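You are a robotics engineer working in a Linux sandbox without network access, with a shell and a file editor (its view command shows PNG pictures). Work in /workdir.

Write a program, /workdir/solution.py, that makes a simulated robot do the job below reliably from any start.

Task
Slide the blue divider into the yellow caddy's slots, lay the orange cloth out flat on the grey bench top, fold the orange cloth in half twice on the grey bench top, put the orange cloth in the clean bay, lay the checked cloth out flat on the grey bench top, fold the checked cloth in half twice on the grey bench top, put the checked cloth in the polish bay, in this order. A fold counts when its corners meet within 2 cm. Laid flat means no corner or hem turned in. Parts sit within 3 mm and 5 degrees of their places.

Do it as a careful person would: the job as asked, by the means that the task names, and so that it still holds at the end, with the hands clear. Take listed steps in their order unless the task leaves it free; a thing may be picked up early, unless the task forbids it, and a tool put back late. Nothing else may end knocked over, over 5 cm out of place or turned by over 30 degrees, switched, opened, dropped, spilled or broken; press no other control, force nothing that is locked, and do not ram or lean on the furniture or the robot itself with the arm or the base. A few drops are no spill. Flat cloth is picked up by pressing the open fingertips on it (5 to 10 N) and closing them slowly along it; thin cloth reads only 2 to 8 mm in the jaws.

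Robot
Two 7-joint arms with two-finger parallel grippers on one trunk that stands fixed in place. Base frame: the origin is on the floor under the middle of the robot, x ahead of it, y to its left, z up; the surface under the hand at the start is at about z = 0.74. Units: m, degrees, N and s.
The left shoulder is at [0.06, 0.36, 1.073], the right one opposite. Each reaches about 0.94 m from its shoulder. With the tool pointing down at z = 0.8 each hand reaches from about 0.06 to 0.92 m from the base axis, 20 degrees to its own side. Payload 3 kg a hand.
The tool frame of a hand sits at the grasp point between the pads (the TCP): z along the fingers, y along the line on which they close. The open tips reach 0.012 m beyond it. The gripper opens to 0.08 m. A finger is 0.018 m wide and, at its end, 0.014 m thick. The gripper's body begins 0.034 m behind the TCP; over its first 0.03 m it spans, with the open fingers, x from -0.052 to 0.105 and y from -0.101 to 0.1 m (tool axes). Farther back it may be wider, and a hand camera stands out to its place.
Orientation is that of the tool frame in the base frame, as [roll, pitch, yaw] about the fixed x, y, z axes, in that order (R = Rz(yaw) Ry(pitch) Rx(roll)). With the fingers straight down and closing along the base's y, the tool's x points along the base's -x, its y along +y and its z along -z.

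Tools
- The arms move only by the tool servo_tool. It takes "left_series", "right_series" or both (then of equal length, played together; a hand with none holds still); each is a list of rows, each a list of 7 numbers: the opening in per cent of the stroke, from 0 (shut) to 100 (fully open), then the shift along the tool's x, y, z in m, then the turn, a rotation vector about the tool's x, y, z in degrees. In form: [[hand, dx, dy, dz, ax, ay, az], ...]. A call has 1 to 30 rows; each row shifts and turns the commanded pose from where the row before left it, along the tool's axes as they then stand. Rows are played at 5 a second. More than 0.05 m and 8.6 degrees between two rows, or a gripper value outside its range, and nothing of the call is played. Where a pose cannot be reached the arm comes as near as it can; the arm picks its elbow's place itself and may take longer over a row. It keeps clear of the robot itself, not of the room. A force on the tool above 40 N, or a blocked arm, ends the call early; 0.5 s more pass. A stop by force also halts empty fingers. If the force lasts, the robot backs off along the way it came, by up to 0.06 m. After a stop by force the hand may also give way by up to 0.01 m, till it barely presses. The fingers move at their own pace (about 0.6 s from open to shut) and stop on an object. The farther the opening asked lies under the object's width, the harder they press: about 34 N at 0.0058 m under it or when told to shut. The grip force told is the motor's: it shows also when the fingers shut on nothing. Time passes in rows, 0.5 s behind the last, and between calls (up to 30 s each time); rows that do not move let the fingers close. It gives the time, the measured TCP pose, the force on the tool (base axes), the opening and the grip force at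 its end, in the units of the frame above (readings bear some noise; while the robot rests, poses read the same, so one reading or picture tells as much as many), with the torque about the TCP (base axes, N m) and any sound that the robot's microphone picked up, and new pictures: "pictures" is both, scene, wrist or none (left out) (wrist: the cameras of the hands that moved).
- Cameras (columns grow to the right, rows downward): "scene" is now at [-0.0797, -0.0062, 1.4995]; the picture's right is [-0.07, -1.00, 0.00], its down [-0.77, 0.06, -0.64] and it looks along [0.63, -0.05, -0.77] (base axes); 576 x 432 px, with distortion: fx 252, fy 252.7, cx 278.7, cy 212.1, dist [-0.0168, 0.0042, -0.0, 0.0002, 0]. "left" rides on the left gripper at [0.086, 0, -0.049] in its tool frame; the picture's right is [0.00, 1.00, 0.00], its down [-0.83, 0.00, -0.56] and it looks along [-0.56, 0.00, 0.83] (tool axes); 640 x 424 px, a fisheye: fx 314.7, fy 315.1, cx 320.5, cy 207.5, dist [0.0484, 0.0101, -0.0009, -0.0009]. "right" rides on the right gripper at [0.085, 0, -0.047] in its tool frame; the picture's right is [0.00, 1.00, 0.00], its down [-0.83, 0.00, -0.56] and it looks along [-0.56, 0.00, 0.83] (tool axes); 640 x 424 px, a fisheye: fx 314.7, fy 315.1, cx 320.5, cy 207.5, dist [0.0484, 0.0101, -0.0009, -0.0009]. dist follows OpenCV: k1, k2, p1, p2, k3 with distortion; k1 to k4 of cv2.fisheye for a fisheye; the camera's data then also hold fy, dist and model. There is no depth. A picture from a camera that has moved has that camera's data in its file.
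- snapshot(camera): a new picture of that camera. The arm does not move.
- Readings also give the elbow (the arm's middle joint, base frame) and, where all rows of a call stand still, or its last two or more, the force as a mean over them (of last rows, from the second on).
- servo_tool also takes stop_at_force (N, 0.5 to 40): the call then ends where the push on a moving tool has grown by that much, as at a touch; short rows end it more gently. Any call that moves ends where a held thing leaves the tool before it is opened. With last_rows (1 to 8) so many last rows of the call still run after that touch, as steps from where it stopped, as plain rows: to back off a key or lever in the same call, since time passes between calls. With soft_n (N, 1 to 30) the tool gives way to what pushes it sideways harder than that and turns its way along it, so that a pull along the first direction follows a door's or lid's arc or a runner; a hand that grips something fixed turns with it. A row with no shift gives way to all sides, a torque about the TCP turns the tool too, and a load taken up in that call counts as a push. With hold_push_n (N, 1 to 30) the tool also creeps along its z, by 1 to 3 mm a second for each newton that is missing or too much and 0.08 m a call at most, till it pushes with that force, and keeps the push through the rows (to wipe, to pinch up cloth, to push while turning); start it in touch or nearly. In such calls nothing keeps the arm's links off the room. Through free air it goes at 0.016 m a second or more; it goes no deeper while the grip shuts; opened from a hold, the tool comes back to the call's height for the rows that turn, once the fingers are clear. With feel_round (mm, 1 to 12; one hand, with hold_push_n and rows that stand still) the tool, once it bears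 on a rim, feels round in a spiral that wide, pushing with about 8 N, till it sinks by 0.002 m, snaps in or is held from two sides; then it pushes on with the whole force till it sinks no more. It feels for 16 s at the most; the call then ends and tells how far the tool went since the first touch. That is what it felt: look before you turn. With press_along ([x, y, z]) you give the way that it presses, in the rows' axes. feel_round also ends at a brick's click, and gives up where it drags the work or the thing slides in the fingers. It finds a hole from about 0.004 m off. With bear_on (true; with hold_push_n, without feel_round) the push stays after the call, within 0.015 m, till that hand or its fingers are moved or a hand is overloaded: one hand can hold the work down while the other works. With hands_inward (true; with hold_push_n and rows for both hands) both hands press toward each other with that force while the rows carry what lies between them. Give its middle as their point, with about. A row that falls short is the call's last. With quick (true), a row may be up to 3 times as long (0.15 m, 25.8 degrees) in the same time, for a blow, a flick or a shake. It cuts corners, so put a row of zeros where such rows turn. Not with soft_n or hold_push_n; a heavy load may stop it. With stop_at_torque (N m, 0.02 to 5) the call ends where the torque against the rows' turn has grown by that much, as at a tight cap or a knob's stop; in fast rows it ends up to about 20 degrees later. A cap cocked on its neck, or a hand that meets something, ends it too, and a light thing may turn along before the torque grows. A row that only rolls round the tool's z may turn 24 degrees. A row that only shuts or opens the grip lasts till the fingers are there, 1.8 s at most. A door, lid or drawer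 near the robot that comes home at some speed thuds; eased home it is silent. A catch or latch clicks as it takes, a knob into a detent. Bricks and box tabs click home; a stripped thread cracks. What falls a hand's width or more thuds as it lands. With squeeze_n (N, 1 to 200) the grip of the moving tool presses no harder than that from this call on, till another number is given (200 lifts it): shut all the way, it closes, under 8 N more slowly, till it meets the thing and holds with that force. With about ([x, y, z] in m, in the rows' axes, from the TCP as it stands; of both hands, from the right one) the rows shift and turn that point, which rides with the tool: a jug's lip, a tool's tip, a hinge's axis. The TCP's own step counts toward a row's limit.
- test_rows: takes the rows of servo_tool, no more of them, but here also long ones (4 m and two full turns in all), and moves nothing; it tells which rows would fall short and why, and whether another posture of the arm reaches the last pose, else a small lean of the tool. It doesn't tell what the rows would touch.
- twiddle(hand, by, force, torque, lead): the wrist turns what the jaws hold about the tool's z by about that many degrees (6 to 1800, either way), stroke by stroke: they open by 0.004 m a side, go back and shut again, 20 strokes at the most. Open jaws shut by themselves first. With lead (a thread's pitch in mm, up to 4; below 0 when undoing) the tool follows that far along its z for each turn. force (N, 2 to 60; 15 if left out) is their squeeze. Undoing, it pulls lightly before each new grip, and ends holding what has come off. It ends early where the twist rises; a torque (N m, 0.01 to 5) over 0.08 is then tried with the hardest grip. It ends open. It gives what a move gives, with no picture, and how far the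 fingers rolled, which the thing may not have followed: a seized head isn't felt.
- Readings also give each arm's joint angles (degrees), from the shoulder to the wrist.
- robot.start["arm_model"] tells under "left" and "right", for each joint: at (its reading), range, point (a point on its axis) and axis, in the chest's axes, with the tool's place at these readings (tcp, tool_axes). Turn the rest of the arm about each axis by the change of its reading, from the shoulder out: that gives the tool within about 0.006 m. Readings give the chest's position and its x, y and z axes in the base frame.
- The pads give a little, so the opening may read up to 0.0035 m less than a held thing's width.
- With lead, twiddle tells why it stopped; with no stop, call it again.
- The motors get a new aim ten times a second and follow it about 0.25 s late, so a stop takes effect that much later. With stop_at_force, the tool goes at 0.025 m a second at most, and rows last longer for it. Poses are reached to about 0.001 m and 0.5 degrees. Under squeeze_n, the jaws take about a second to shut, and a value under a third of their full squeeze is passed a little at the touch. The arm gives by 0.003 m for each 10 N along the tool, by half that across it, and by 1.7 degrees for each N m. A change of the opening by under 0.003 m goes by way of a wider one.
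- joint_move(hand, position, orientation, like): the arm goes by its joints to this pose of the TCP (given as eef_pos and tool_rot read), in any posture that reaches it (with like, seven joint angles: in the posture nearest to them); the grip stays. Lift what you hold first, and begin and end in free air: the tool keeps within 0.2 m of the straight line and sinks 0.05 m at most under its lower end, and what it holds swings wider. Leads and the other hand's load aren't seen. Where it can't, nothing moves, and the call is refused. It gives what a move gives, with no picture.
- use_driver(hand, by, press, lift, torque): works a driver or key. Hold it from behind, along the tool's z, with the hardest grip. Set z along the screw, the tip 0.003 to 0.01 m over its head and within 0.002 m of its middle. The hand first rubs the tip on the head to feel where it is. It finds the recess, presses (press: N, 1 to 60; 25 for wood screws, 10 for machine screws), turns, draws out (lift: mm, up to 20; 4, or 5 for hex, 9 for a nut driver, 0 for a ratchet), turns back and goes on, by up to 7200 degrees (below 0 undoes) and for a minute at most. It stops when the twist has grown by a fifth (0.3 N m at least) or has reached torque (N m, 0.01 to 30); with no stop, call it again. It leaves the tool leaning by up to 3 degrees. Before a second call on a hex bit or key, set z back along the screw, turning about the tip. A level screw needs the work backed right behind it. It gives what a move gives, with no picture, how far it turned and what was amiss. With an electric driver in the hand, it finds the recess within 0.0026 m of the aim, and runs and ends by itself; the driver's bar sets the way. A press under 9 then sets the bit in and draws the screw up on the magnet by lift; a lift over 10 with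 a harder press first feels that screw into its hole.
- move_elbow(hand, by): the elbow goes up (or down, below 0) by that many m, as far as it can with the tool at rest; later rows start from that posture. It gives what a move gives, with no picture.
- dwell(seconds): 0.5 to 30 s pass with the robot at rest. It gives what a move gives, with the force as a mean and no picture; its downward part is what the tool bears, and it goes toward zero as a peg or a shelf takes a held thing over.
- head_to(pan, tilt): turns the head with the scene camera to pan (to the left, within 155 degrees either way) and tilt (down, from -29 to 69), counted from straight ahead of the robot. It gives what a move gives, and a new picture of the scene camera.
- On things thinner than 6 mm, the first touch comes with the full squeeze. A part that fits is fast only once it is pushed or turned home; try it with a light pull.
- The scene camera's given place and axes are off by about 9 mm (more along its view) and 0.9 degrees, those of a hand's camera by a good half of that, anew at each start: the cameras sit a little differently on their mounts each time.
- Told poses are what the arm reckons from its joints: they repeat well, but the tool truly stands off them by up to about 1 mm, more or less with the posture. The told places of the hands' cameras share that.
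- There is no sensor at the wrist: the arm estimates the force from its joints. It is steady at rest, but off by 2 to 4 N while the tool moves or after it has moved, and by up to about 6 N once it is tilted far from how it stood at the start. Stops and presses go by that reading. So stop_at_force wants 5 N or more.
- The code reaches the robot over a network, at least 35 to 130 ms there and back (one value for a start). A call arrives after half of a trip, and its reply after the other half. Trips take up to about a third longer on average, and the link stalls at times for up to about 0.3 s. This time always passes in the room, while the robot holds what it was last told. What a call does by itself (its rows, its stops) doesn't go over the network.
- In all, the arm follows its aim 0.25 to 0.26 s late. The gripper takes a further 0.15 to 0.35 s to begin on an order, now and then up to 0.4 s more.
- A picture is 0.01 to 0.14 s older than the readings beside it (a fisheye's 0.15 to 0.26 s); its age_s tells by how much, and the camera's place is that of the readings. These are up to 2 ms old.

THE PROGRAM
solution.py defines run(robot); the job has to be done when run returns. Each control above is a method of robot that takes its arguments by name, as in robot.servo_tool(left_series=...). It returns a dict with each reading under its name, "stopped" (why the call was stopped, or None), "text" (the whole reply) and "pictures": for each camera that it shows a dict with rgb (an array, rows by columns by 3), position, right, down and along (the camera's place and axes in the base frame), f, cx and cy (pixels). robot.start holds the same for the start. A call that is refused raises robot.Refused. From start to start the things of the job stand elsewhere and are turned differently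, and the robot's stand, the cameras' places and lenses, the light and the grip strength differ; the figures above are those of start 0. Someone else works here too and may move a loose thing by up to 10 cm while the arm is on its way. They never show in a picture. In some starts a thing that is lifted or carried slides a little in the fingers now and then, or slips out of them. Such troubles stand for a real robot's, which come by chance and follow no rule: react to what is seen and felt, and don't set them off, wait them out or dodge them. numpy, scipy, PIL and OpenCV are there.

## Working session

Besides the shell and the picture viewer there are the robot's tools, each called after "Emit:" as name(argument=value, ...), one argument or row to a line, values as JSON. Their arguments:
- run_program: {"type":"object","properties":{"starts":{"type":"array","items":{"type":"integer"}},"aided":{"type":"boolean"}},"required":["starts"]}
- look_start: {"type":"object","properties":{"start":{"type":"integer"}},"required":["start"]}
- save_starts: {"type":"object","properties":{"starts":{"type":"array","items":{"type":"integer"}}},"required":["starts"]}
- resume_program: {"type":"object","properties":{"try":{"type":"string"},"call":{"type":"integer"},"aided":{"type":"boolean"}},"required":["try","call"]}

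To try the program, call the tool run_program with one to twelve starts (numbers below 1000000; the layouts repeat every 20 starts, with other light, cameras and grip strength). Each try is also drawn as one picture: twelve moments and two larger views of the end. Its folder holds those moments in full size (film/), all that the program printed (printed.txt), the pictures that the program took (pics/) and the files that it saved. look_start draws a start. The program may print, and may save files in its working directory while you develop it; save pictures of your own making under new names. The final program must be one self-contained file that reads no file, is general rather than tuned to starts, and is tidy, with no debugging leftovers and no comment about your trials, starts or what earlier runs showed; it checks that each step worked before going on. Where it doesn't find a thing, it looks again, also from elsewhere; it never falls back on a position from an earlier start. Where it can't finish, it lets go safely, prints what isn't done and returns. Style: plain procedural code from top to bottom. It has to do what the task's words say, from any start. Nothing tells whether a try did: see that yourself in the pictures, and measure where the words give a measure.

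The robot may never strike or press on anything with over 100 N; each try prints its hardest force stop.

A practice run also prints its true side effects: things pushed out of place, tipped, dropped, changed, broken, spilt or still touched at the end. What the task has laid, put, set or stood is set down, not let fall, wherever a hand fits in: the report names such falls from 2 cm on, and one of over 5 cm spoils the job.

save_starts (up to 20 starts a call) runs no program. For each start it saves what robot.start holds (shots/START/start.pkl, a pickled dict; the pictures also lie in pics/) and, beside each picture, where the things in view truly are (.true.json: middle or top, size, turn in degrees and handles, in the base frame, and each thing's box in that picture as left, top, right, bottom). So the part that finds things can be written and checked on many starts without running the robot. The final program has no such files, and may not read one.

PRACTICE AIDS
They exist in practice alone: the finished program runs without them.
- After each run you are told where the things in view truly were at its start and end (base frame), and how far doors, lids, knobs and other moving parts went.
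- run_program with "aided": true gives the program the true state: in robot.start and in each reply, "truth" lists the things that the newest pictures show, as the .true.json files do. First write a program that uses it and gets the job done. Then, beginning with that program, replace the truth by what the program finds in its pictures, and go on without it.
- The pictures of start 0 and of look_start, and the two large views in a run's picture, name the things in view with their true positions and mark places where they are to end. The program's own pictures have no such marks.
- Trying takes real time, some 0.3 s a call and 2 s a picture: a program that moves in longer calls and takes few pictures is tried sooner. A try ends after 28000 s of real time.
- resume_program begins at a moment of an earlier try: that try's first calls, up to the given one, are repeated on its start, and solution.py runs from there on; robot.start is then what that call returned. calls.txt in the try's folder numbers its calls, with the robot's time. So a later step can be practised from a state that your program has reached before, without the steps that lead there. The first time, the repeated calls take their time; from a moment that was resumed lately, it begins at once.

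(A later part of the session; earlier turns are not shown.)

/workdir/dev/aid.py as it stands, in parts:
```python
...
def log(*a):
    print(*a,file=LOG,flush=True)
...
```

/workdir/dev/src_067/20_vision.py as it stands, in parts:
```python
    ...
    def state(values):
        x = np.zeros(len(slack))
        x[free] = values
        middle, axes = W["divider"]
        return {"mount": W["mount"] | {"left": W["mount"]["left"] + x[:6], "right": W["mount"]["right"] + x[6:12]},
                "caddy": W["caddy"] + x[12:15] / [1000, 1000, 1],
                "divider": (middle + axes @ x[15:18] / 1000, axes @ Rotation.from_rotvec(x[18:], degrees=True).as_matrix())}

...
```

```bash
cd /workdir && cat > dev/t_fl.py <<'E'
import sys,re,glob,json,numpy as np
def C(l): return np.array(json.loads(re.search(r'(\[\[.*?\]\])',l).group(1)),float)
for f in sorted(glob.glob('/workdir/runs/%s_start*/log.txt'%sys.argv[1])):
    L=open(f).read().split('\n'); st=re.search(r'start(\d+)',f).group(1)
    for i,l in enumerate(L):
        if l.startswith('look'): look=l[4:6]
        if l.strip().startswith('seen'): seen=l
        if l.startswith('state'): state=l.split()
        if 'flat?' in l:
            c=C(seen); o=np.argsort(np.arctan2(c[:,1]-c[:,1].mean(),c[:,0]-c[:,0].mean())); c=c[o[[2,1,0,3]]]
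            nxt=L[i+1][:8]
            res=''
            if nxt.startswith('FOLD_F'):
                for m in L[i+1:i+40]:
                    if m.startswith('FOLDED'): res=m.split()[1]+' '+' '.join(re.search(r'PAIRS \[(.*)\]',m).group(1).split()[:2]); break
                    if m.startswith('RESTORED'): res='R'; break
            print(st,look,state[1][:3],state[3],'st',state[5],'|',re.sub(r'\s+',' ',l.replace('flat? ','').replace('blunt','b').replace('stray','s').replace('. ',' ').replace('.]',']')),'| open',state[-1],'z',(c[:,2]-740).astype(int).tolist(),np.round(np.linalg.norm(c-np.roll(c,-1,0),axis=1)).astype(int).tolist(),'top',int(1000*float(re.search(r'top ([\d.]+)',seen).group(1)))-740,'ACCEPT '+res if nxt.startswith('FOLD_F') else '')
E
python3 dev/t_fl.py 067
```

```text
136 13 ora 0.98 st 5 |  b 5.7 s 2.6 [270 270 275 271] true [5 3 5 3] | open 1.0 z [1, 6, 1, 9] [273, 276, 272, 271] top 9 ACCEPT True 5. 11.
136 20 che 0.97 st 0 |  b 7.1 s 3.0 [264 272 275 270] true [6 1 2 1] | open 0.99 z [1, 4, 1, 1] [267, 272, 273, 276] top 9 
136 22 che 0.98 st 0 |  b 6.7 s 3.4 [269 274 273 273] true [5 2 3 3] | open 1.0 z [5, 2, 1, 2] [272, 273, 275, 276] top 7 ACCEPT True 4. 4.
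137 13 ora 0.94 st 4 |  b 8.7 s 7.0 [273 263 269 259] true [ 5 8 12 4] | open 0.98 z [2, 12, 1, 1] [267, 262, 264, 262] top 15 
137 15 ora 0.99 st 0 |  b 8.6 s 2.4 [271 274 275 269] true [ 5 13 1 3] | open 0.99 z [1, 9, 1, 13] [263, 268, 274, 270] top 13 
137 17 ora 0.98 st 0 |  b 10.7 s 3.4 [271 272 275 267] true [ 6 5 12 3] | open 0.99 z [1, 8, 1, 1] [273, 271, 267, 273] top 12 
137 22 ora 0.97 st 3 |  b 5.4 s 4.4 [273 273 272 264] true [8 2 2 2] | open 0.99 z [1, 7, 1, 1] [273, 275, 272, 270] top 8 
137 23 ora 0.95 st 4 |  b 6.9 s 5.3 [249 275 271 274] true [3 8 1 4] | open 0.97 z [1, 1, 6, 1] [257, 275, 271, 274] top 12 
137 24 ora 0.94 st 4 |  b 6.6 s 3.0 [268 262 268 262] true [5 3 2 5] | open 0.96 z [1, 2, 5, 1] [272, 264, 272, 262] top 15 
137 26 ora 0.98 st 5 |  b 5.0 s 4.0 [269 276 273 268] true [7 4 4 2] | open 1.0 z [1, 1, 5, 1] [273, 276, 275, 275] top 7 ACCEPT True 3. 5.
137 50 ora 0.97 st 1 |  b 7.4 s 3.1 [261 274 273 274] true [ 3 6 10 3] | open 0.98 z [9, 4, 10, 1] [266, 272, 264, 275] top 10 
137 52 ora 0.98 st 0 |  b 6.6 s 2.6 [271 271 270 275] true [1 8 1 2] | open 0.99 z [3, 1, 1, 1] [264, 274, 272, 276] top 10 ACCEPT True 8. 11.
137 71 che 0.97 st 3 |  b 7.9 s 4.3 [270 272 270 273] true [6 1 2 5] | open 0.98 z [1, 1, 1, 1] [273, 274, 270, 274] top 6 ACCEPT False 9. 22.
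138 06 ora 0.98 st 0 |  b 6.4 s 4.7 [267 275 271 272] true [1 6 3 3] | open 0.99 z [8, 1, 2, 1] [270, 277, 276, 276] top 8 ACCEPT R
138 08 ora 0.94 st 0 |  b 5.1 s 6.7 [269 258 271 266] true [2 7 2 2] | open 0.97 z [10, 1, 2, 1] [267, 263, 273, 267] top 15 
138 12 ora 0.91 st 2 |  b 47.0 s 28.3 [271 275 275 245] true [ 6 3 91 2] | open 0.93 z [2, 1, 2, 1] [277, 222, 217, 241] top 20 
138 17 ora 0.97 st 5 |  b 4.4 s 4.9 [272 272 272 264] true [4 4 4 4] | open 1.0 z [10, 1, 1, 1] [273, 276, 277, 272] top 10 ACCEPT True 1. 3.
138 25 ora 0.97 st 0 |  b 5.6 s 3.2 [261 274 273 272] true [5 5 3 2] | open 0.99 z [1, 3, 1, 2] [266, 277, 274, 276] top 7 
138 27 ora 0.99 st 0 |  b 4.9 s 3.2 [271 275 271 271] true [5 3 2 2] | open 0.99 z [1, 7, 2, 1] [273, 278, 275, 275] top 7 ACCEPT True 2. 3.
138 36 che 0.96 st 0 |  b 7.4 s 4.8 [266 268 273 271] true [ 7 16 1 4] | open 0.99 z [6, 10, 1, 14] [256, 264, 270, 272] top 14 ACCEPT True 5. 20.
139 10 ora 0.99 st 3 |  b 9.4 s 4.4 [273 271 269 275] true [3 4 2 5] | open 1.0 z [1, 11, 2, 1] [272, 276, 271, 273] top 11 
139 12 ora 0.99 st 0 |  b 3.8 s 3.0 [271 274 276 272] true [2 3 2 2] | open 1.0 z [9, 1, 1, 9] [273, 278, 275, 274] top 9 ACCEPT True 2. 10.
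139 24 che 0.96 st 0 |  b 6.7 s 5.0 [266 264 275 272] true [4 8 2 2] | open 0.97 z [2, 1, 1, 1] [267, 271, 275, 275] top 10 
139 26 che 0.98 st 0 |  b 4.4 s 3.4 [270 272 270 272] true [4 3 7 3] | open 0.99 z [1, 6, 14, 6] [274, 267, 273, 273] top 14 ACCEPT True 7. 18.
139 37 che 0.96 st 0 |  b 14.4 s 8.7 [261 270 273 270] true [27 4 2 1] | open 0.97 z [14, 1, 9, 8] [256, 273, 272, 245] top 14 
139 39 che 0.98 st 0 |  b 4.2 s 5.3 [269 273 274 273] true [2 3 2 2] | open 1.0 z [1, 1, 3, 1] [272, 277, 274, 275] top 7 ACCEPT True 4. 18.
139 54 che 0.99 st 0 |  b 4.6 s 3.3 [272 271 272 274] true [3 6 4 1] | open 0.98 z [4, 2, 11, 7] [275, 273, 272, 273] top 11 ACCEPT True 8. 12.
139 60 che 0.96 st 0 |  b 10.9 s 4.9 [269 271 270 270] true [14 6 2 11] | open 0.98 z [15, 1, 1, 11] [264, 272, 263, 249] top 15 
139 64 che 0.97 st 1 |  b 16.1 s 9.8 [269 269 269 273] true [15 5 1 6] | open 1.0 z [3, 10, 6, 1] [257, 275, 274, 264] top 10 
139 65 che 0.97 st 2 |  b 18.7 s 7.3 [268 275 266 271] true [ 3 17 1 3] | open 0.98 z [1, 2, 11, 7] [261, 260, 264, 275] top 11 
139 66 che 0.96 st 3 |  b 17.7 s 10.5 [268 272 266 265] true [ 2 4 17 10] | open 0.98 z [7, 1, 2, 11] [271, 264, 251, 274] top 12 
139 67 che 0.95 st 4 |  b 12.9 s 5.1 [266 274 271 267] true [ 8 20 12 1] | open 0.97 z [6, 16, 14, 1] [255, 250, 272, 273] top 16 
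139 68 che 0.96 st 5 |  b 11.3 s 4.3 [264 271 266 271] true [ 3 5 21 7] | open 0.97 z [1, 6, 16, 13] [270, 258, 245, 273] top 16 
139 69 che 0.95 st 6 |  b 12.9 s 7.8 [266 265 266 269] true [ 5 2 7 21] | open 0.97 z [14, 1, 10, 16] [265, 274, 252, 250] top 16 
139 71 che 0.97 st 7 |  b 13.5 s 5.0 [268 270 270 270] true [6 7 3 6] | open 1.0 z [1, 1, 7, 1] [270, 276, 275, 270] top 9 
140 06 ora 0.97 st 0 |  b 5.8 s 3.0 [264 272 272 272] true [5 5 2 2] | open 1.0 z [7, 1, 1, 1] [268, 275, 275, 276] top 7 
140 08 ora 0.99 st 0 |  b 4.5 s 2.5 [272 275 272 271] true [5 2 2 3] | open 1.0 z [2, 1, 3, 1] [275, 277, 274, 278] top 5 ACCEPT True 2. 4.
140 16 che 0.94 st 0 |  b 4.7 s 3.2 [271 264 268 261] true [3 4 6 3] | open 0.95 z [14, 1, 1, 1] [271, 269, 266, 259] top 15 
140 18 che 0.97 st 0 |  b 7.5 s 4.0 [268 270 276 269] true [4 7 3 1] | open 0.98 z [13, 15, 5, 2] [264, 266, 276, 272] top 15 ACCEPT True 8. 12.
141 06 ora 0.98 st 0 |  b 5.3 s 3.5 [264 270 275 273] true [5 6 0 0] | open 1.0 z [9, 1, 1, 3] [272, 275, 275, 276] top 9 
141 08 ora 0.99 st 0 |  b 4.1 s 2.3 [270 273 274 273] true [6 3 2 2] | open 1.0 z [1, 1, 7, 1] [275, 275, 275, 277] top 7 ACCEPT True 2. 7.
141 18 che 0.96 st 1 |  b 4.2 s 3.5 [264 271 272 267] true [7 5 2 1] | open 0.98 z [2, 13, 1, 1] [274, 269, 273, 272] top 13 
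141 20 che 0.98 st 0 |  b 5.9 s 4.6 [273 271 270 271] true [5 3 6 2] | open 1.0 z [3, 7, 1, 1] [274, 272, 275, 274] top 8 ACCEPT False 9. 17.
141 26 che 0.96 st 0 |  b 10.4 s 3.6 [274 274 263 266] true [7 8 4 3] | open 0.96 z [15, 2, 1, 1] [273, 275, 267, 259] top 15 
141 28 che 0.98 st 0 |  b 5.5 s 2.9 [266 270 276 273] true [6 4 2 1] | open 1.0 z [1, 5, 6, 1] [271, 276, 275, 273] top 8 ACCEPT True 2. 10.
141 43 che 0.96 st 0 |  b 6.0 s 3.6 [266 270 274 267] true [5 6 2 3] | open 0.98 z [1, 2, 1, 1] [266, 274, 270, 274] top 7 
141 45 che 0.98 st 0 |  b 5.4 s 3.8 [271 272 273 272] true [7 8 2 0] | open 1.0 z [5, 6, 4, 1] [268, 277, 274, 278] top 9 ACCEPT True 6. 7.
142 05 ora 0.97 st 0 |  b 20.7 s 9.3 [269 272 273 272] true [ 7 25 4 2] | open 0.98 z [16, 34, 1, 1] [253, 257, 274, 264] top 34 
142 07 ora 0.99 st 0 |  b 9.1 s 3.0 [271 275 275 271] true [14 4 6 1] | open 1.0 z [10, 7, 5, 1] [265, 273, 276, 259] top 11 
142 09 ora 0.99 st 1 |  b 6.4 s 4.1 [272 274 272 274] true [5 5 2 5] | open 1.0 z [8, 1, 3, 1] [272, 276, 275, 274] top 8 ACCEPT True 4. 15.
142 18 ora 0.98 st 0 |  b 5.9 s 3.1 [270 269 274 271] true [3 9 1 3] | open 0.99 z [10, 1, 1, 9] [266, 276, 271, 267] top 12 ACCEPT True 9. 15.
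142 33 ora 0.93 st 0 |  b 9.4 s 11.6 [263 260 275 267] true [11 6 14 5] | open 0.95 z [1, 11, 11, 1] [247, 247, 267, 260] top 15 
142 35 ora 0.98 st 0 |  b 7.8 s 3.6 [269 273 274 270] true [ 5 7 5 10] | open 0.99 z [4, 5, 1, 11] [267, 271, 268, 265] top 11 
142 37 ora 0.98 st 0 |  b 5.9 s 4.4 [271 273 272 269] true [5 4 4 4] | open 1.0 z [1, 10, 5, 1] [271, 270, 272, 270] top 12 ACCEPT True 4. 10.
142 50 che 0.96 st 0 |  b 11.5 s 8.6 [266 265 275 277] true [ 6 10 5 5] | open 0.98 z [12, 13, 13, 1] [260, 252, 270, 267] top 15 
142 52 che 0.98 st 0 |  b 4.6 s 3.2 [268 271 275 272] true [4 6 2 6] | open 1.0 z [6, 2, 1, 11] [268, 273, 271, 270] top 11 ACCEPT True 3. 17.
142 60 che 0.96 st 0 |  b 9.6 s 9.9 [269 273 270 269] true [13 5 11 8] | open 0.99 z [10, 1, 9, 14] [263, 270, 265, 250] top 14 
142 64 che 0.96 st 2 |  b 8.5 s 6.4 [272 271 268 263] true [ 8 6 5 10] | open 0.98 z [1, 6, 11, 2] [273, 267, 268, 250] top 13 
142 68 che 0.96 st 3 |  b 7.0 s 5.0 [268 267 272 272] true [ 5 4 11 11] | open 0.98 z [11, 1, 19, 16] [269, 261, 270, 256] top 19 ACCEPT True 15. 23.
143 06 ora 0.98 st 0 |  b 7.7 s 4.5 [269 275 273 268] true [3 5 2 4] | open 0.99 z [12, 1, 1, 1] [274, 276, 276, 274] top 12 
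143 08 ora 0.98 st 0 |  b 6.2 s 2.9 [270 271 270 274] true [4 5 3 1] | open 1.0 z [2, 2, 1, 1] [275, 276, 273, 277] top 6 ACCEPT True 1. 5.
143 17 ora 0.96 st 0 |  b 4.8 s 3.9 [267 267 271 268] true [5 7 2 2] | open 0.98 z [1, 1, 3, 2] [267, 272, 274, 274] top 13 ACCEPT True 6. 6.
143 27 che 0.96 st 0 |  b 13.6 s 4.3 [272 271 269 267] true [14 3 7 1] | open 1.0 z [13, 2, 11, 2] [268, 268, 266, 255] top 13 
143 29 che 0.97 st 0 |  b 6.3 s 3.4 [268 267 272 272] true [1 3 4 0] | open 1.0 z [1, 1, 4, 1] [268, 273, 274, 273] top 8 ACCEPT True 6. 6.
143 44 che 0.95 st 0 |  b 12.3 s 4.8 [262 267 270 271] true [15 9 2 2] | open 0.97 z [1, 3, 1, 5] [257, 274, 270, 261] top 9 
143 45 che 0.93 st 0 |  b 9.7 s 3.6 [263 263 261 272] true [ 3 17 6 2] | open 0.96 z [4, 1, 1, 1] [247, 262, 266, 273] top 15 
143 46 che 0.93 st 1 |  b 13.2 s 5.2 [265 272 262 262] true [ 4 1 19 8] | open 0.96 z [1, 5, 1, 7] [265, 260, 256, 272] top 12 
143 48 che 0.96 st 2 |  b 10.5 s 4.3 [266 272 271 269] true [ 8 16 1 2] | open 0.99 z [1, 11, 1, 9] [261, 261, 273, 273] top 11 
143 50 che 0.93 st 4 |  b 6.0 s 3.5 [269 257 268 260] true [3 4 4 3] | open 0.96 z [15, 14, 1, 1] [276, 256, 273, 260] top 15 
143 54 che 0.95 st 7 |  b 7.4 s 4.0 [267 269 261 275] true [ 1 4 15 6] | open 0.97 z [6, 1, 10, 7] [270, 265, 253, 274] top 11 
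143 55 che 0.96 st 8 |  b 7.8 s 3.9 [271 267 260 272] true [ 3 2 14 7] | open 0.98 z [6, 1, 10, 8] [274, 263, 256, 271] top 13 
143 58 che 0.97 st 10 |  b 10.8 s 4.1 [270 272 269 272] true [ 3 3 17 4] | open 1.0 z [7, 1, 11, 2] [273, 265, 260, 273] top 11 
143 64 che 0.97 st 13 |  b 11.9 s 4.8 [268 267 273 271] true [ 5 3 23 5] | open 0.99 z [6, 1, 13, 12] [275, 256, 256, 267] top 14 
143 65 che 0.96 st 14 |  b 12.8 s 4.2 [265 274 264 274] true [ 3 4 1 21] | open 0.98 z [12, 6, 1, 13] [263, 277, 251, 257] top 13 
143 66 che 0.92 st 14 |  b 13.3 s 3.2 [271 258 267 263] true [ 5 6 2 24] | open 0.94 z [5, 1, 1, 13] [272, 262, 253, 250] top 15 
143 70 che 0.95 st 17 |  b 18.3 s 6.1 [265 267 268 276] true [ 3 25 3 12] | open 0.96 z [13, 1, 5, 14] [251, 253, 256, 271] top 15 
143 71 che 0.95 st 17 |  b 18.1 s 5.8 [266 268 269 273] true [ 3 25 2 9] | open 0.96 z [13, 1, 5, 14] [250, 256, 263, 268] top 15 
143 73 che 0.98 st 18 |  b 10.0 s 2.6 [268 271 271 273] true [ 2 3 20 2] | open 1.0 z [2, 1, 12, 9] [272, 260, 258, 273] top 12 
143 74 che 0.97 st 19 |  b 10.6 s 4.3 [267 268 268 276] true [ 1 4 3 20] | open 0.99 z [9, 3, 1, 12] [270, 274, 257, 259] top 12 
143 75 che 0.92 st 19 |  b 11.3 s 5.1 [269 255 270 259] true [10 17 1 20] | open 0.94 z [7, 1, 1, 12] [258, 267, 260, 254] top 14 
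144 06 ora 0.97 st 0 |  b 4.5 s 3.2 [264 276 272 269] true [5 4 1 5] | open 0.99 z [4, 2, 2, 1] [271, 277, 276, 276] top 6 
144 08 ora 0.99 st 0 |  b 5.2 s 2.5 [269 275 275 273] true [2 4 1 2] | open 1.0 z [2, 1, 2, 1] [273, 278, 275, 278] top 5 ACCEPT True 2. 3.
144 17 che 0.97 st 0 |  b 17.6 s 3.3 [268 268 271 273] true [ 5 23 2 3] | open 0.97 z [2, 24, 3, 3] [255, 256, 273, 276] top 24 
144 21 che 0.99 st 1 |  b 8.8 s 3.1 [275 275 268 271] true [4 2 7 4] | open 1.0 z [1, 1, 1, 3] [276, 275, 266, 273] top 9 
144 23 che 0.99 st 2 |  b 13.5 s 2.7 [272 271 272 275] true [ 4 23 3 3] | open 1.0 z [7, 10, 4, 2] [255, 263, 274, 274] top 10 
144 25 che 0.99 st 3 |  b 5.6 s 3.4 [272 268 273 276] true [5 5 6 3] | open 1.0 z [1, 1, 1, 1] [276, 276, 270, 274] top 9 ACCEPT True 4. 25.
145 06 ora 0.98 st 0 |  b 4.7 s 6.3 [267 277 273 267] true [9 7 2 2] | open 0.99 z [8, 3, 1, 1] [273, 275, 274, 276] top 8 ACCEPT True 2. 2.
145 17 che 0.94 st 2 |  b 5.0 s 3.8 [272 259 270 258] true [2 4 3 0] | open 0.95 z [2, 1, 1, 2] [273, 259, 272, 259] top 15 
145 25 che 0.99 st 3 |  b 8.0 s 2.5 [275 269 272 275] true [ 2 5 10 5] | open 1.0 z [1, 1, 9, 1] [275, 266, 263, 273] top 9 ACCEPT True 2. 14.
145 34 che 0.92 st 0 |  b 11.1 s 7.7 [267 266 266 254] true [ 5 12 5 14] | open 0.93 z [16, 15, 1, 18] [262, 271, 261, 246] top 19 
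145 38 che 0.97 st 1 |  b 7.9 s 4.7 [272 275 269 264] true [10 4 3 4] | open 1.0 z [4, 1, 1, 1] [267, 276, 275, 273] top 13 
145 40 che 0.97 st 0 |  b 5.8 s 3.5 [272 272 272 267] true [3 4 2 4] | open 1.0 z [11, 7, 1, 1] [274, 275, 271, 271] top 13 ACCEPT True 2. 9.
146 06 ora 0.98 st 0 |  b 6.2 s 4.5 [266 276 274 268] true [8 3 1 3] | open 1.0 z [4, 1, 1, 2] [270, 276, 277, 278] top 8 
146 10 ora 0.95 st 2 |  b 3.7 s 2.9 [275 266 271 258] true [1 2 5 2] | open 0.98 z [1, 1, 7, 1] [277, 265, 276, 261] top 14 
146 13 ora 0.96 st 4 |  b 8.7 s 4.7 [272 259 272 270] true [4 3 3 9] | open 0.96 z [4, 4, 12, 14] [270, 256, 277, 265] top 16 
146 20 ora 0.94 st 9 |  b 8.2 s 4.2 [272 255 271 265] true [4 5 8 2] | open 0.96 z [2, 1, 17, 1] [277, 254, 275, 264] top 17 
146 22 ora 0.98 st 10 |  b 9.8 s 3.6 [272 269 272 274] true [ 2 5 18 1] | open 1.0 z [1, 1, 11, 2] [278, 255, 267, 276] top 11 
146 27 ora 0.99 st 13 |  b 8.2 s 2.1 [275 271 270 274] true [ 2 1 17 4] | open 1.0 z [1, 1, 10, 6] [278, 257, 267, 274] top 11 ACCEPT True 4. 20.
146 33 ora 0.94 st 0 |  b 12.4 s 6.9 [270 258 270 266] true [ 6 3 3 16] | open 0.95 z [11, 13, 2, 14] [275, 258, 257, 264] top 14 
146 41 ora 0.95 st 4 |  b 6.4 s 3.1 [268 273 260 272] true [5 5 4 4] | open 0.97 z [12, 1, 1, 1] [262, 278, 262, 272] top 13 
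146 42 ora 0.96 st 5 |  b 7.2 s 3.8 [268 269 272 269] true [7 5 5 3] | open 0.98 z [1, 11, 1, 1] [268, 268, 274, 266] top 13 ACCEPT R
146 44 ora 0.95 st 0 |  b 11.7 s 5.0 [267 266 271 266] true [11 4 2 5] | open 0.96 z [1, 11, 1, 1] [268, 264, 269, 260] top 13 
146 46 ora 0.98 st 0 |  b 7.5 s 4.1 [269 275 270 271] true [4 2 4 6] | open 0.98 z [1, 6, 1, 11] [272, 271, 275, 270] top 11 
146 48 ora 0.98 st 0 |  b 4.4 s 2.8 [272 271 273 267] true [4 3 2 3] | open 0.99 z [1, 10, 1, 1] [274, 271, 272, 272] top 10 ACCEPT R
146 50 ora 0.93 st 0 |  b 5.4 s 2.7 [273 255 271 260] true [0 3 1 1] | open 0.95 z [1, 7, 1, 1] [274, 252, 272, 261] top 15 
146 52 ora 0.99 st 0 |  b 7.9 s 3.2 [271 274 276 269] true [2 0 3 3] | open 1.0 z [1, 7, 1, 14] [273, 272, 275, 267] top 14 
146 54 ora 0.98 st 0 |  b 5.4 s 2.4 [274 269 274 268] true [2 4 3 3] | open 1.0 z [1, 12, 1, 1] [275, 268, 274, 273] top 12 ACCEPT True 3. 4.
146 61 che 0.97 st 0 |  b 8.2 s 5.3 [270 273 270 270] true [5 7 3 5] | open 0.97 z [2, 6, 1, 6] [266, 274, 276, 269] top 15 
146 63 che 0.99 st 0 |  b 4.7 s 3.2 [268 273 274 275] true [3 2 1 0] | open 1.0 z [4, 10, 1, 1] [273, 273, 273, 274] top 10 ACCEPT True 2. 8.
147 06 ora 0.97 st 0 |  b 4.5 s 5.0 [264 276 272 268] true [7 3 2 3] | open 0.98 z [5, 3, 1, 1] [269, 277, 276, 277] top 6 
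147 08 ora 0.99 st 0 |  b 3.2 s 2.1 [270 276 274 271] true [4 2 1 5] | open 1.0 z [2, 1, 3, 1] [275, 277, 275, 278] top 5 ACCEPT True 1. 5.
147 24 che 0.93 st 0 |  b 6.0 s 6.7 [266 258 270 263] true [4 8 5 3] | open 0.94 z [14, 13, 13, 7] [275, 248, 270, 258] top 15 
147 29 che 0.96 st 3 |  b 8.5 s 4.9 [267 272 272 260] true [8 5 2 3] | open 0.97 z [2, 1, 4, 1] [270, 272, 277, 263] top 13 
147 30 che 0.93 st 4 |  b 9.5 s 5.0 [264 265 274 253] true [12 7 1 3] | open 0.94 z [1, 1, 4, 1] [255, 267, 277, 264] top 14 
147 35 che 0.97 st 6 |  b 7.0 s 2.8 [270 271 272 270] true [13 3 1 1] | open 1.0 z [10, 3, 1, 8] [268, 272, 273, 257] top 11 ACCEPT True 8. 11.
147 46 che 0.95 st 0 |  b 7.1 s 4.0 [272 259 269 272] true [2 9 3 3] | open 0.97 z [1, 16, 3, 12] [269, 250, 265, 270] top 16 
147 48 che 0.97 st 0 |  b 10.3 s 5.3 [265 270 277 272] true [2 4 4 3] | open 0.99 z [1, 8, 2, 4] [265, 271, 273, 275] top 10 
147 50 che 0.98 st 1 |  b 14.1 s 6.1 [273 271 269 273] true [ 3 16 1 5] | open 0.99 z [1, 17, 7, 13] [269, 257, 271, 270] top 17 
147 52 che 0.98 st 2 |  b 10.7 s 3.1 [269 270 273 270] true [4 7 5 2] | open 1.0 z [1, 6, 1, 6] [272, 272, 272, 275] top 10 
147 54 che 0.98 st 3 |  b 13.3 s 3.5 [275 269 268 273] true [ 3 14 2 5] | open 0.98 z [1, 18, 7, 13] [269, 258, 271, 270] top 18 
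147 55 che 0.94 st 4 |  b 17.7 s 5.5 [249 274 272 274] true [ 5 4 21 3] | open 0.95 z [13, 1, 18, 2] [247, 271, 253, 272] top 18 
147 56 che 0.94 st 4 |  b 9.4 s 6.4 [259 259 270 278] true [1 5 3 2] | open 0.95 z [7, 6, 6, 1] [254, 254, 272, 276] top 18 
147 57 che 0.94 st 5 |  b 12.3 s 7.3 [261 265 270 273] true [2 2 9 5] | open 0.95 z [1, 8, 4, 6] [264, 256, 261, 272] top 17 
147 59 che 0.97 st 6 |  b 10.6 s 10.9 [270 270 270 270] true [ 4 17 1 3] | open 0.98 z [1, 14, 2, 10] [269, 253, 273, 272] top 14 
147 61 che 0.98 st 7 |  b 10.0 s 8.4 [268 274 276 272] true [4 3 5 2] | open 0.99 z [1, 7, 5, 6] [273, 271, 274, 276] top 13 
147 63 che 0.97 st 8 |  b 12.3 s 10.1 [273 271 269 272] true [ 4 10 3 4] | open 0.98 z [1, 16, 6, 13] [274, 260, 272, 270] top 16 
147 64 che 0.93 st 9 |  b 16.5 s 11.0 [277 258 271 256] true [ 2 13 3 3] | open 0.94 z [1, 6, 6, 11] [271, 245, 274, 257] top 15 
147 69 che 0.98 st 11 |  b 5.8 s 5.0 [270 273 272 270] true [5 4 3 5] | open 0.99 z [1, 5, 8, 14] [275, 274, 273, 269] top 14 ACCEPT True 4. 14.
```

```bash
cd /workdir && cat dev/t_st2.py; grep -h -A4 -E "^over bay" runs/067_start{136,138,142,146,145}/log.txt | cut -c1-190 | grep -v "^--"
```

```text
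import sys,re,glob,json,cv2,numpy as np
def C(l): return np.array(json.loads(re.search(r'(\[\[.*?\]\])',l).group(1)),float)
rows=[]
for f in sorted(glob.glob('/workdir/runs/%s_start*/log.txt'%sys.argv[1])):
    d=f[:-8]; L=open(f).read().split('\n'); st=d[-3:]
    calls=[l.split() for l in open(d+'/calls.txt')]; snaps=[int(c[0]) for c in calls if 'snapshot' in c]
    pics=sorted(p for p in glob.glob(d+'/pics/*.png') if not p.split('/')[-1].startswith('000'))
    for i,l in enumerate(L):
        if l.startswith('in bay'): n=int(re.search(r'#(\d+)',l).group(1))
        if l.startswith('STOWED'):
            k=[j for j,s in enumerate(snaps) if s>n][0]; mx=float(re.search(r'PAIRS \[(.*)\]',l).group(1).split()[-1]); T=[]
            im=cv2.imread(pics[k]); im=np.clip(im*(115/np.median(im)),0,255).astype(np.uint8)
            a=cv2.resize(im[70:280,215:425],(380,380),interpolation=cv2.INTER_CUBIC); cv2.putText(a,'%s %d'%(st,mx),(5,20),0,0.6,(255,255,255),2)
            im=cv2.imread(pics[k-1]); im=np.clip(im*(115/np.median(im)),0,255).astype(np.uint8)
            b=cv2.resize(im[134:384,195:445][::-1,::-1],(380,380),interpolation=cv2.INTER_CUBIC)
            rows.append((mx,np.hstack([b,a])))
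rows=[r for _,r in sorted(rows,key=lambda r:-r[0])]
lo,hi=map(int,sys.argv[2:4]); rows=rows[lo:hi]
if len(rows)%2: rows.append(rows[0]*0)
cv2.imwrite('/workdir/view/m.png',np.vstack([np.hstack(rows[i:i+2]) for i in range(0,len(rows),2)]))
over bay #197 t=466(1980) | L [0.6246, 0.037, 0.8853] F[0.1, 1.2, 1.1] w4.6 elb 0.24 [10, 8, -10, 128, 2, 44, -81]
    hang ora [[693, 37, 768], [689, 42, 774], [703, 20, 781], [696, 34, 767]] open 0.07 top 0.908 sides [9, 27, 21, 4]
in bay #199 t=471(2026) | L [0.6256, 0.2381, 0.7693] F[-1.7, -1.3, 4.0] w5.0 elb 0.24 [10, 8, -10, 128, 2, 44, -81]
    stowed ora [[702, 144, 749], [702, 152, 745], [702, 150, 760], [703, 142, 750]] open 0.26 top 0.761 sides [9, 15, 13, 2]
STOWED [138. 144.] out [85. 86.] area 1.03 PAIRS [ 2.  9. 11. 13. 13. 15.]
over bay #312 t=750(3473) | L [0.4267, 0.3583, 0.884] F[0.5, 0.7, 0.5] w3.8 elb 0.25 [19, 8, -20, 128, 5, 45, -84]
    hang che [[356, 333, 780], [350, 358, 774], [345, 360, 775], [352, 390, 779]] open 0.09 top 0.91 sides [26, 5, 31, 57]
in bay #314 t=755(3522) | L [0.4262, 0.1573, 0.7693] F[-0.4, 3.9, 2.9] w4.3 elb 0.25 [19, 8, -20, 128, 5, 45, -84]
   straighten right [19.0, 8.4, -19.5, 127.6, 4.7, 44.7, -83.5]
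    stowed che [[351, 240, 745], [351, 248, 746], [347, 249, 747], [348, 246, 751]] open 0.26 top 0.757 sides [8, 4, 5, 9]
over bay #342 t=810(3495) | L [0.6247, 0.09, 0.8856] F[0.8, 0.1, 2.2] w3.9 elb 0.21 [29, 9, -24, 127, 5, 45, -78]
    hang ora [[706, 87, 781], [706, 77, 785], [699, 119, 784], [704, 88, 780]] open 0.08 top 0.914 sides [11, 43, 32, 2]
in bay #344 t=815(3541) | L [0.624, 0.2923, 0.7694] F[0.3, -1.6, 2.9] w4.4 elb 0.21 [29, 9, -24, 127, 5, 45, -78]
   straighten right [28.9, 8.9, -23.7, 127.2, 5.1, 44.7, -78.2]
    stowed ora [[704, 206, 751], [702, 208, 753], [705, 214, 745], [702, 205, 749]] open 0.26 top 0.761 sides [3, 10, 10, 3]
over bay #463 t=1121(5098) | L [0.4265, 0.4106, 0.8842] F[1.0, 1.9, 0.6] w3.9 elb 0.22 [36, 9, -31, 127, 7, 45, -79]
    hang che [[361, 420, 778], [378, 429, 775], [354, 437, 773], [359, 450, 787]] open 0.08 top 0.894 sides [19, 25, 20, 31]
in bay #465 t=1126(5136) | L [0.4275, 0.211, 0.771] F[-0.4, 3.3, 7.8] w5.3 elb 0.22 [36, 9, -31, 127, 7, 45, -79]
   straighten right [36.1, 9.3, -31.0, 127.3, 6.7, 45.0, -79.2]
    stowed che [[353, 292, 745], [359, 300, 750], [351, 305, 750], [355, 293, 767]] open 0.23 top 0.782 sides [11, 9, 21, 22]
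over bay #471 t=1154(5349) | L [0.6748, 0.0891, 0.8854] F[0.5, -0.3, -0.1] w3.4 elb 0.21 [21, 8, -16, 127, 4, 45, -77]
    hang ora [[747, 102, 763], [740, 103, 759], [729, 117, 757], [712, 134, 769]] open 0.08 top 0.897 sides [8, 18, 27, 48]
in bay #473 t=1159(5376) | L [0.6764, 0.2908, 0.7688] F[-0.3, -1.3, 3.6] w3.4 elb 0.21 [21, 8, -16, 127, 4, 45, -77]
    stowed ora [[756, 189, 754], [750, 187, 754], [750, 188, 749], [725, 198, 745]] open 0.25 top 0.779 sides [6, 5, 27, 34]
STOWED [141. 140.] out [89. 76.] area 0.98 PAIRS [ 5.  6.  8. 27. 29. 34.]
over bay #818 t=1997(7853) | L [0.4771, 0.4098, 0.8841] F[-1.1, -1.2, 1.6] w3.6 elb 0.22 [34, 9, -29, 127, 6, 45, -79]
    hang che [[427, 397, 761], [419, 414, 763], [420, 443, 770], [432, 383, 770]] open 0.07 top 0.903 sides [19, 30, 61, 17]
in bay #820 t=2002(7893) | L [0.4776, 0.2101, 0.7704] F[-1.4, 2.0, 5.8] w4.3 elb 0.22 [34, 9, -29, 127, 6, 45, -79]
   straighten right [34.5, 9.4, -29.3, 126.9, 6.1, 45.0, -79.1]
    stowed che [[417, 307, 747], [412, 306, 747], [409, 303, 768], [417, 302, 745]] open 0.26 top 0.768 sides [5, 21, 24, 5]
over bay #657 t=1575(5753) | L [0.6232, 0.0905, 0.8852] F[0.2, -1.1, -0.8] w4.2 elb 0.21 [22, 8, -17, 127, 3, 45, -77]
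    hang ora [[701, 77, 771], [689, 81, 760], [686, 99, 761], [690, 107, 771]] open 0.07 top 0.902 sides [17, 18, 13, 32]
in bay #659 t=1580(5776) | L [0.6246, 0.2915, 0.7703] F[0.3, -1.8, 1.2] w4.4 elb 0.21 [22, 8, -17, 127, 3, 45, -77]
    stowed ora [[695, 190, 755], [686, 185, 753], [691, 190, 753], [692, 197, 751]] open 0.26 top 0.763 sides [10, 7, 7, 9]
STOWED [139. 144.] out [77. 80.] area 1.00 PAIRS [ 4.  7.  7.  9. 10. 14.]
over bay #771 t=1850(6508) | L [0.4256, 0.4097, 0.8848] F[1.2, -0.4, -0.7] w3.5 elb 0.21 [21, 8, -16, 127, 3, 45, -77]
    hang che [[339, 407, 794], [373, 373, 778], [350, 396, 778], [346, 394, 783]] open 0.08 top 0.909 sides [51, 33, 7, 18]
in bay #773 t=1855(6530) | L [0.4274, 0.209, 0.7698] F[-0.5, 0.7, -0.1] w3.5 elb 0.21 [21, 8, -16, 127, 3, 45, -77]
    stowed che [[346, 287, 752], [370, 284, 745], [352, 299, 749], [345, 293, 751]] open 0.27 top 0.759 sides [25, 24, 9, 6]
STOWED [139. 137.] out [81. 86.] area 0.96 PAIRS [ 6.  9. 14. 24. 25. 27.]
over bay #133 t=292(1042) | L [0.6222, 0.0905, 0.8847] F[-0.1, -0.4, -0.6] w3.6 elb 0.22 [38, 10, -33, 127, 8, 45, -80]
    hang ora [[683, 111, 769], [699, 86, 777], [692, 95, 765], [686, 97, 760]] open 0.07 top 0.905 sides [31, 17, 8, 17]
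in bay #135 t=297(1068) | L [0.6232, 0.2898, 0.7715] F[0.1, -2.5, 4.8] w4.1 elb 0.22 [38, 10, -33, 127, 8, 45, -80]
   straighten right [37.7, 9.8, -32.7, 127.0, 7.6, 45.2, -80.2]
    stowed ora [[689, 203, 745], [695, 200, 751], [693, 193, 745], [688, 189, 745]] open 0.27 top 0.761 sides [9, 9, 6, 14]
over bay #514 t=1264(5385) | L [0.4236, 0.4095, 0.8846] F[0.1, 1.0, 0.2] w4.1 elb 0.22 [38, 10, -33, 127, 7, 45, -80]
    hang che [[375, 371, 775], [363, 382, 770], [357, 398, 767], [357, 423, 774]] open 0.08 top 0.905 sides [17, 17, 26, 55]
in bay #516 t=1269(5412) | L [0.424, 0.2096, 0.769] F[0.7, 2.8, 2.4] w4.6 elb 0.22 [38, 10, -33, 127, 7, 45, -80]
   straighten right [38.2, 9.7, -33.2, 127.2, 7.4, 44.8, -80.0]
    stowed che [[355, 296, 745], [355, 305, 746], [354, 308, 747], [362, 304, 755]] open 0.26 top 0.762 sides [9, 3, 12, 15]
```

```bash
cd /workdir && python3 dev/t_st2.py 067 0 8 && cp view/m.png view/m1.png && python3 dev/t_st2.py 067 8 16 && cp view/m.png view/m2.png
```

```text
(no output)
```

View /workdir/view/m1.png

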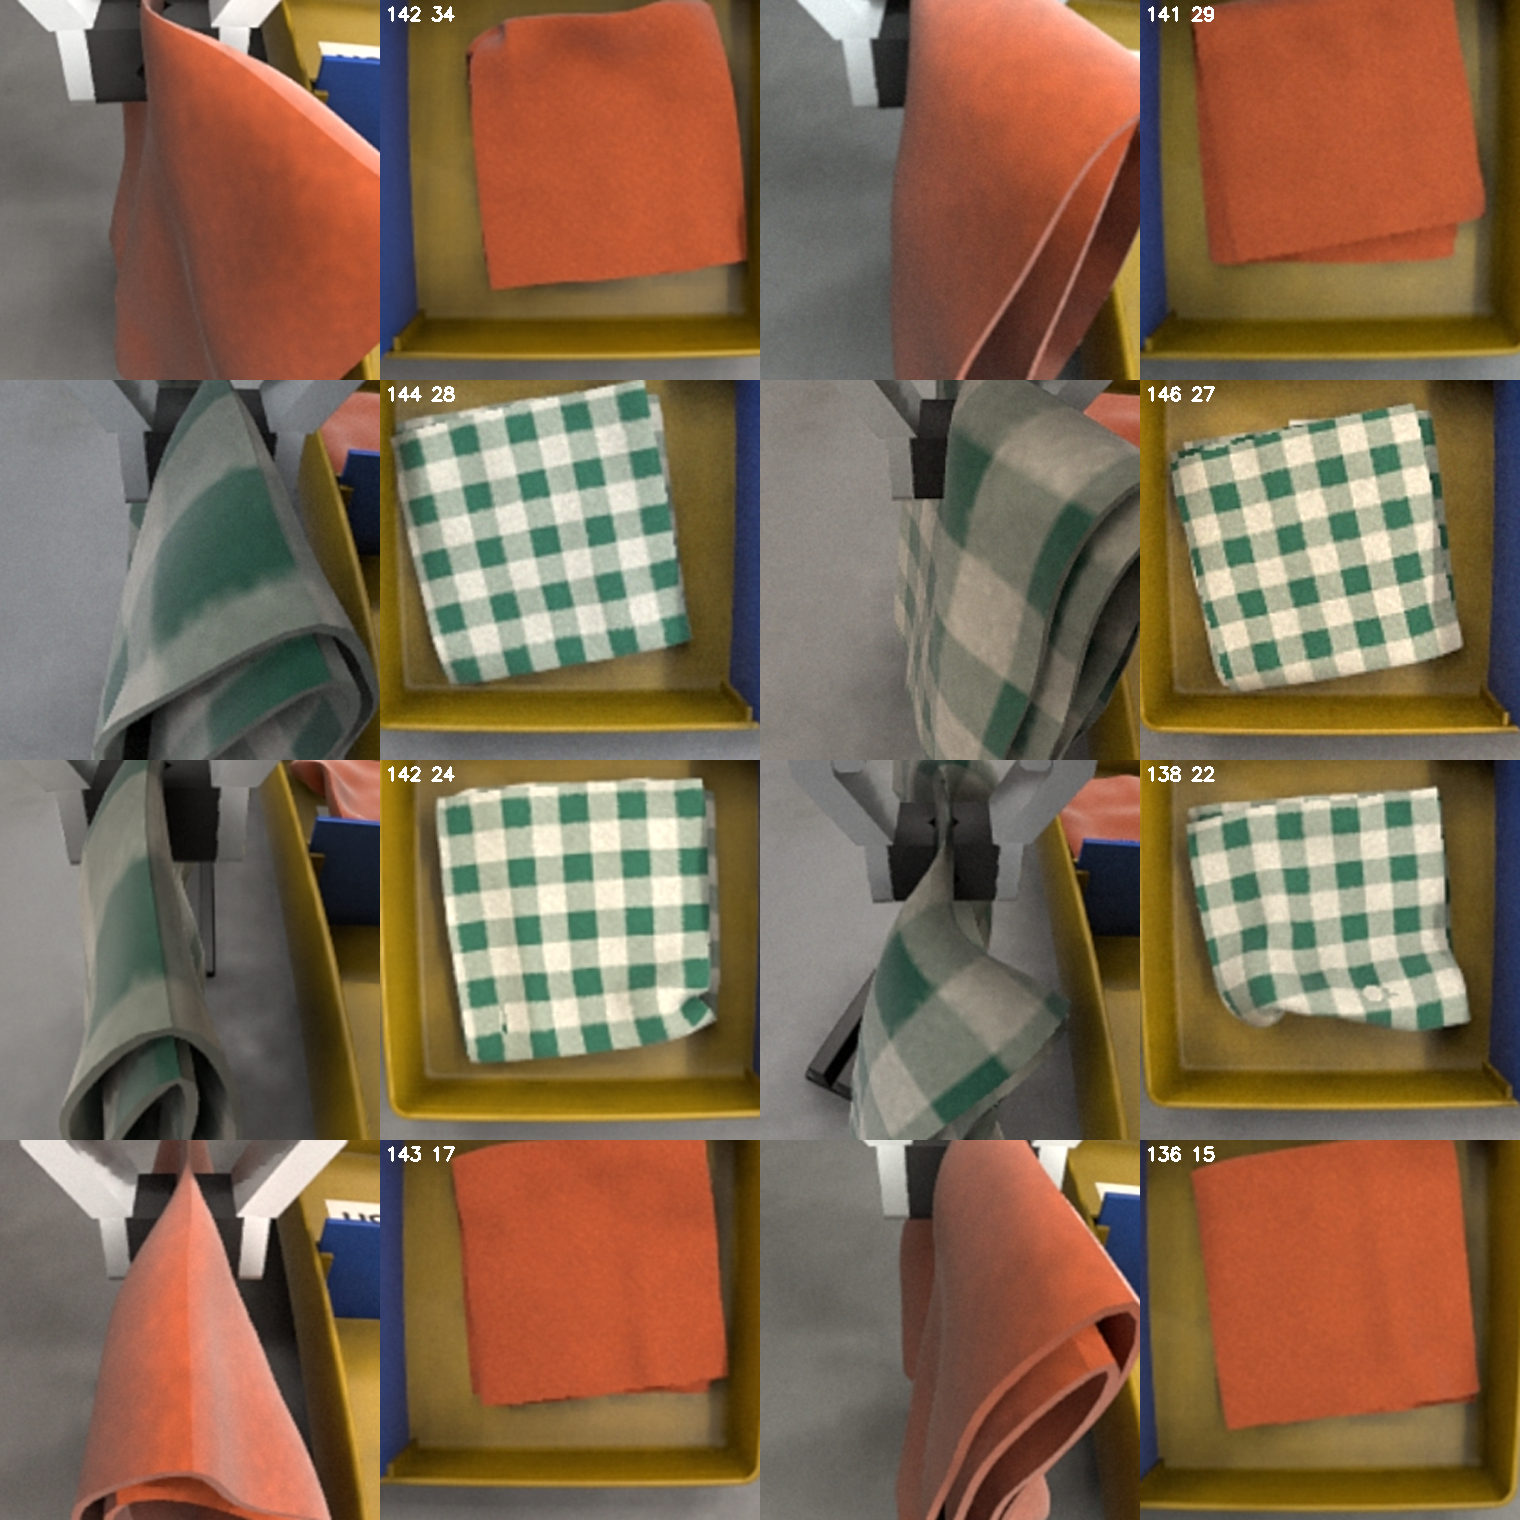

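```bash
cd /workdir && cat > dev/t_tops.py <<'E'
import sys,cv2,numpy as np
T=[]
for a in sys.argv[2:]:
    st,r=a.split(':'); lo,hi=(r.split('-')+[r])[:2] if '-' in r else (r,r)
    for k in range(int(lo),int(hi)+1):
        im=cv2.imread('/workdir/runs/%s_start%s/top%02d.png'%(sys.argv[1],st,k))
        im=im[:,60:440].copy(); cv2.putText(im,'%s/%d'%(st,k),(5,20),0,0.6,(255,255,255),2); T.append(im)
while len(T)%4: T.append(T[0]*0)
cv2.imwrite('/workdir/view/m.png',np.vstack([np.hstack(T[i:i+4]) for i in range(0,len(T),4)]))
E
python3 dev/t_tops.py 067 144:1-2 144:11-17 143:20-26
```

```text
(no output)
```

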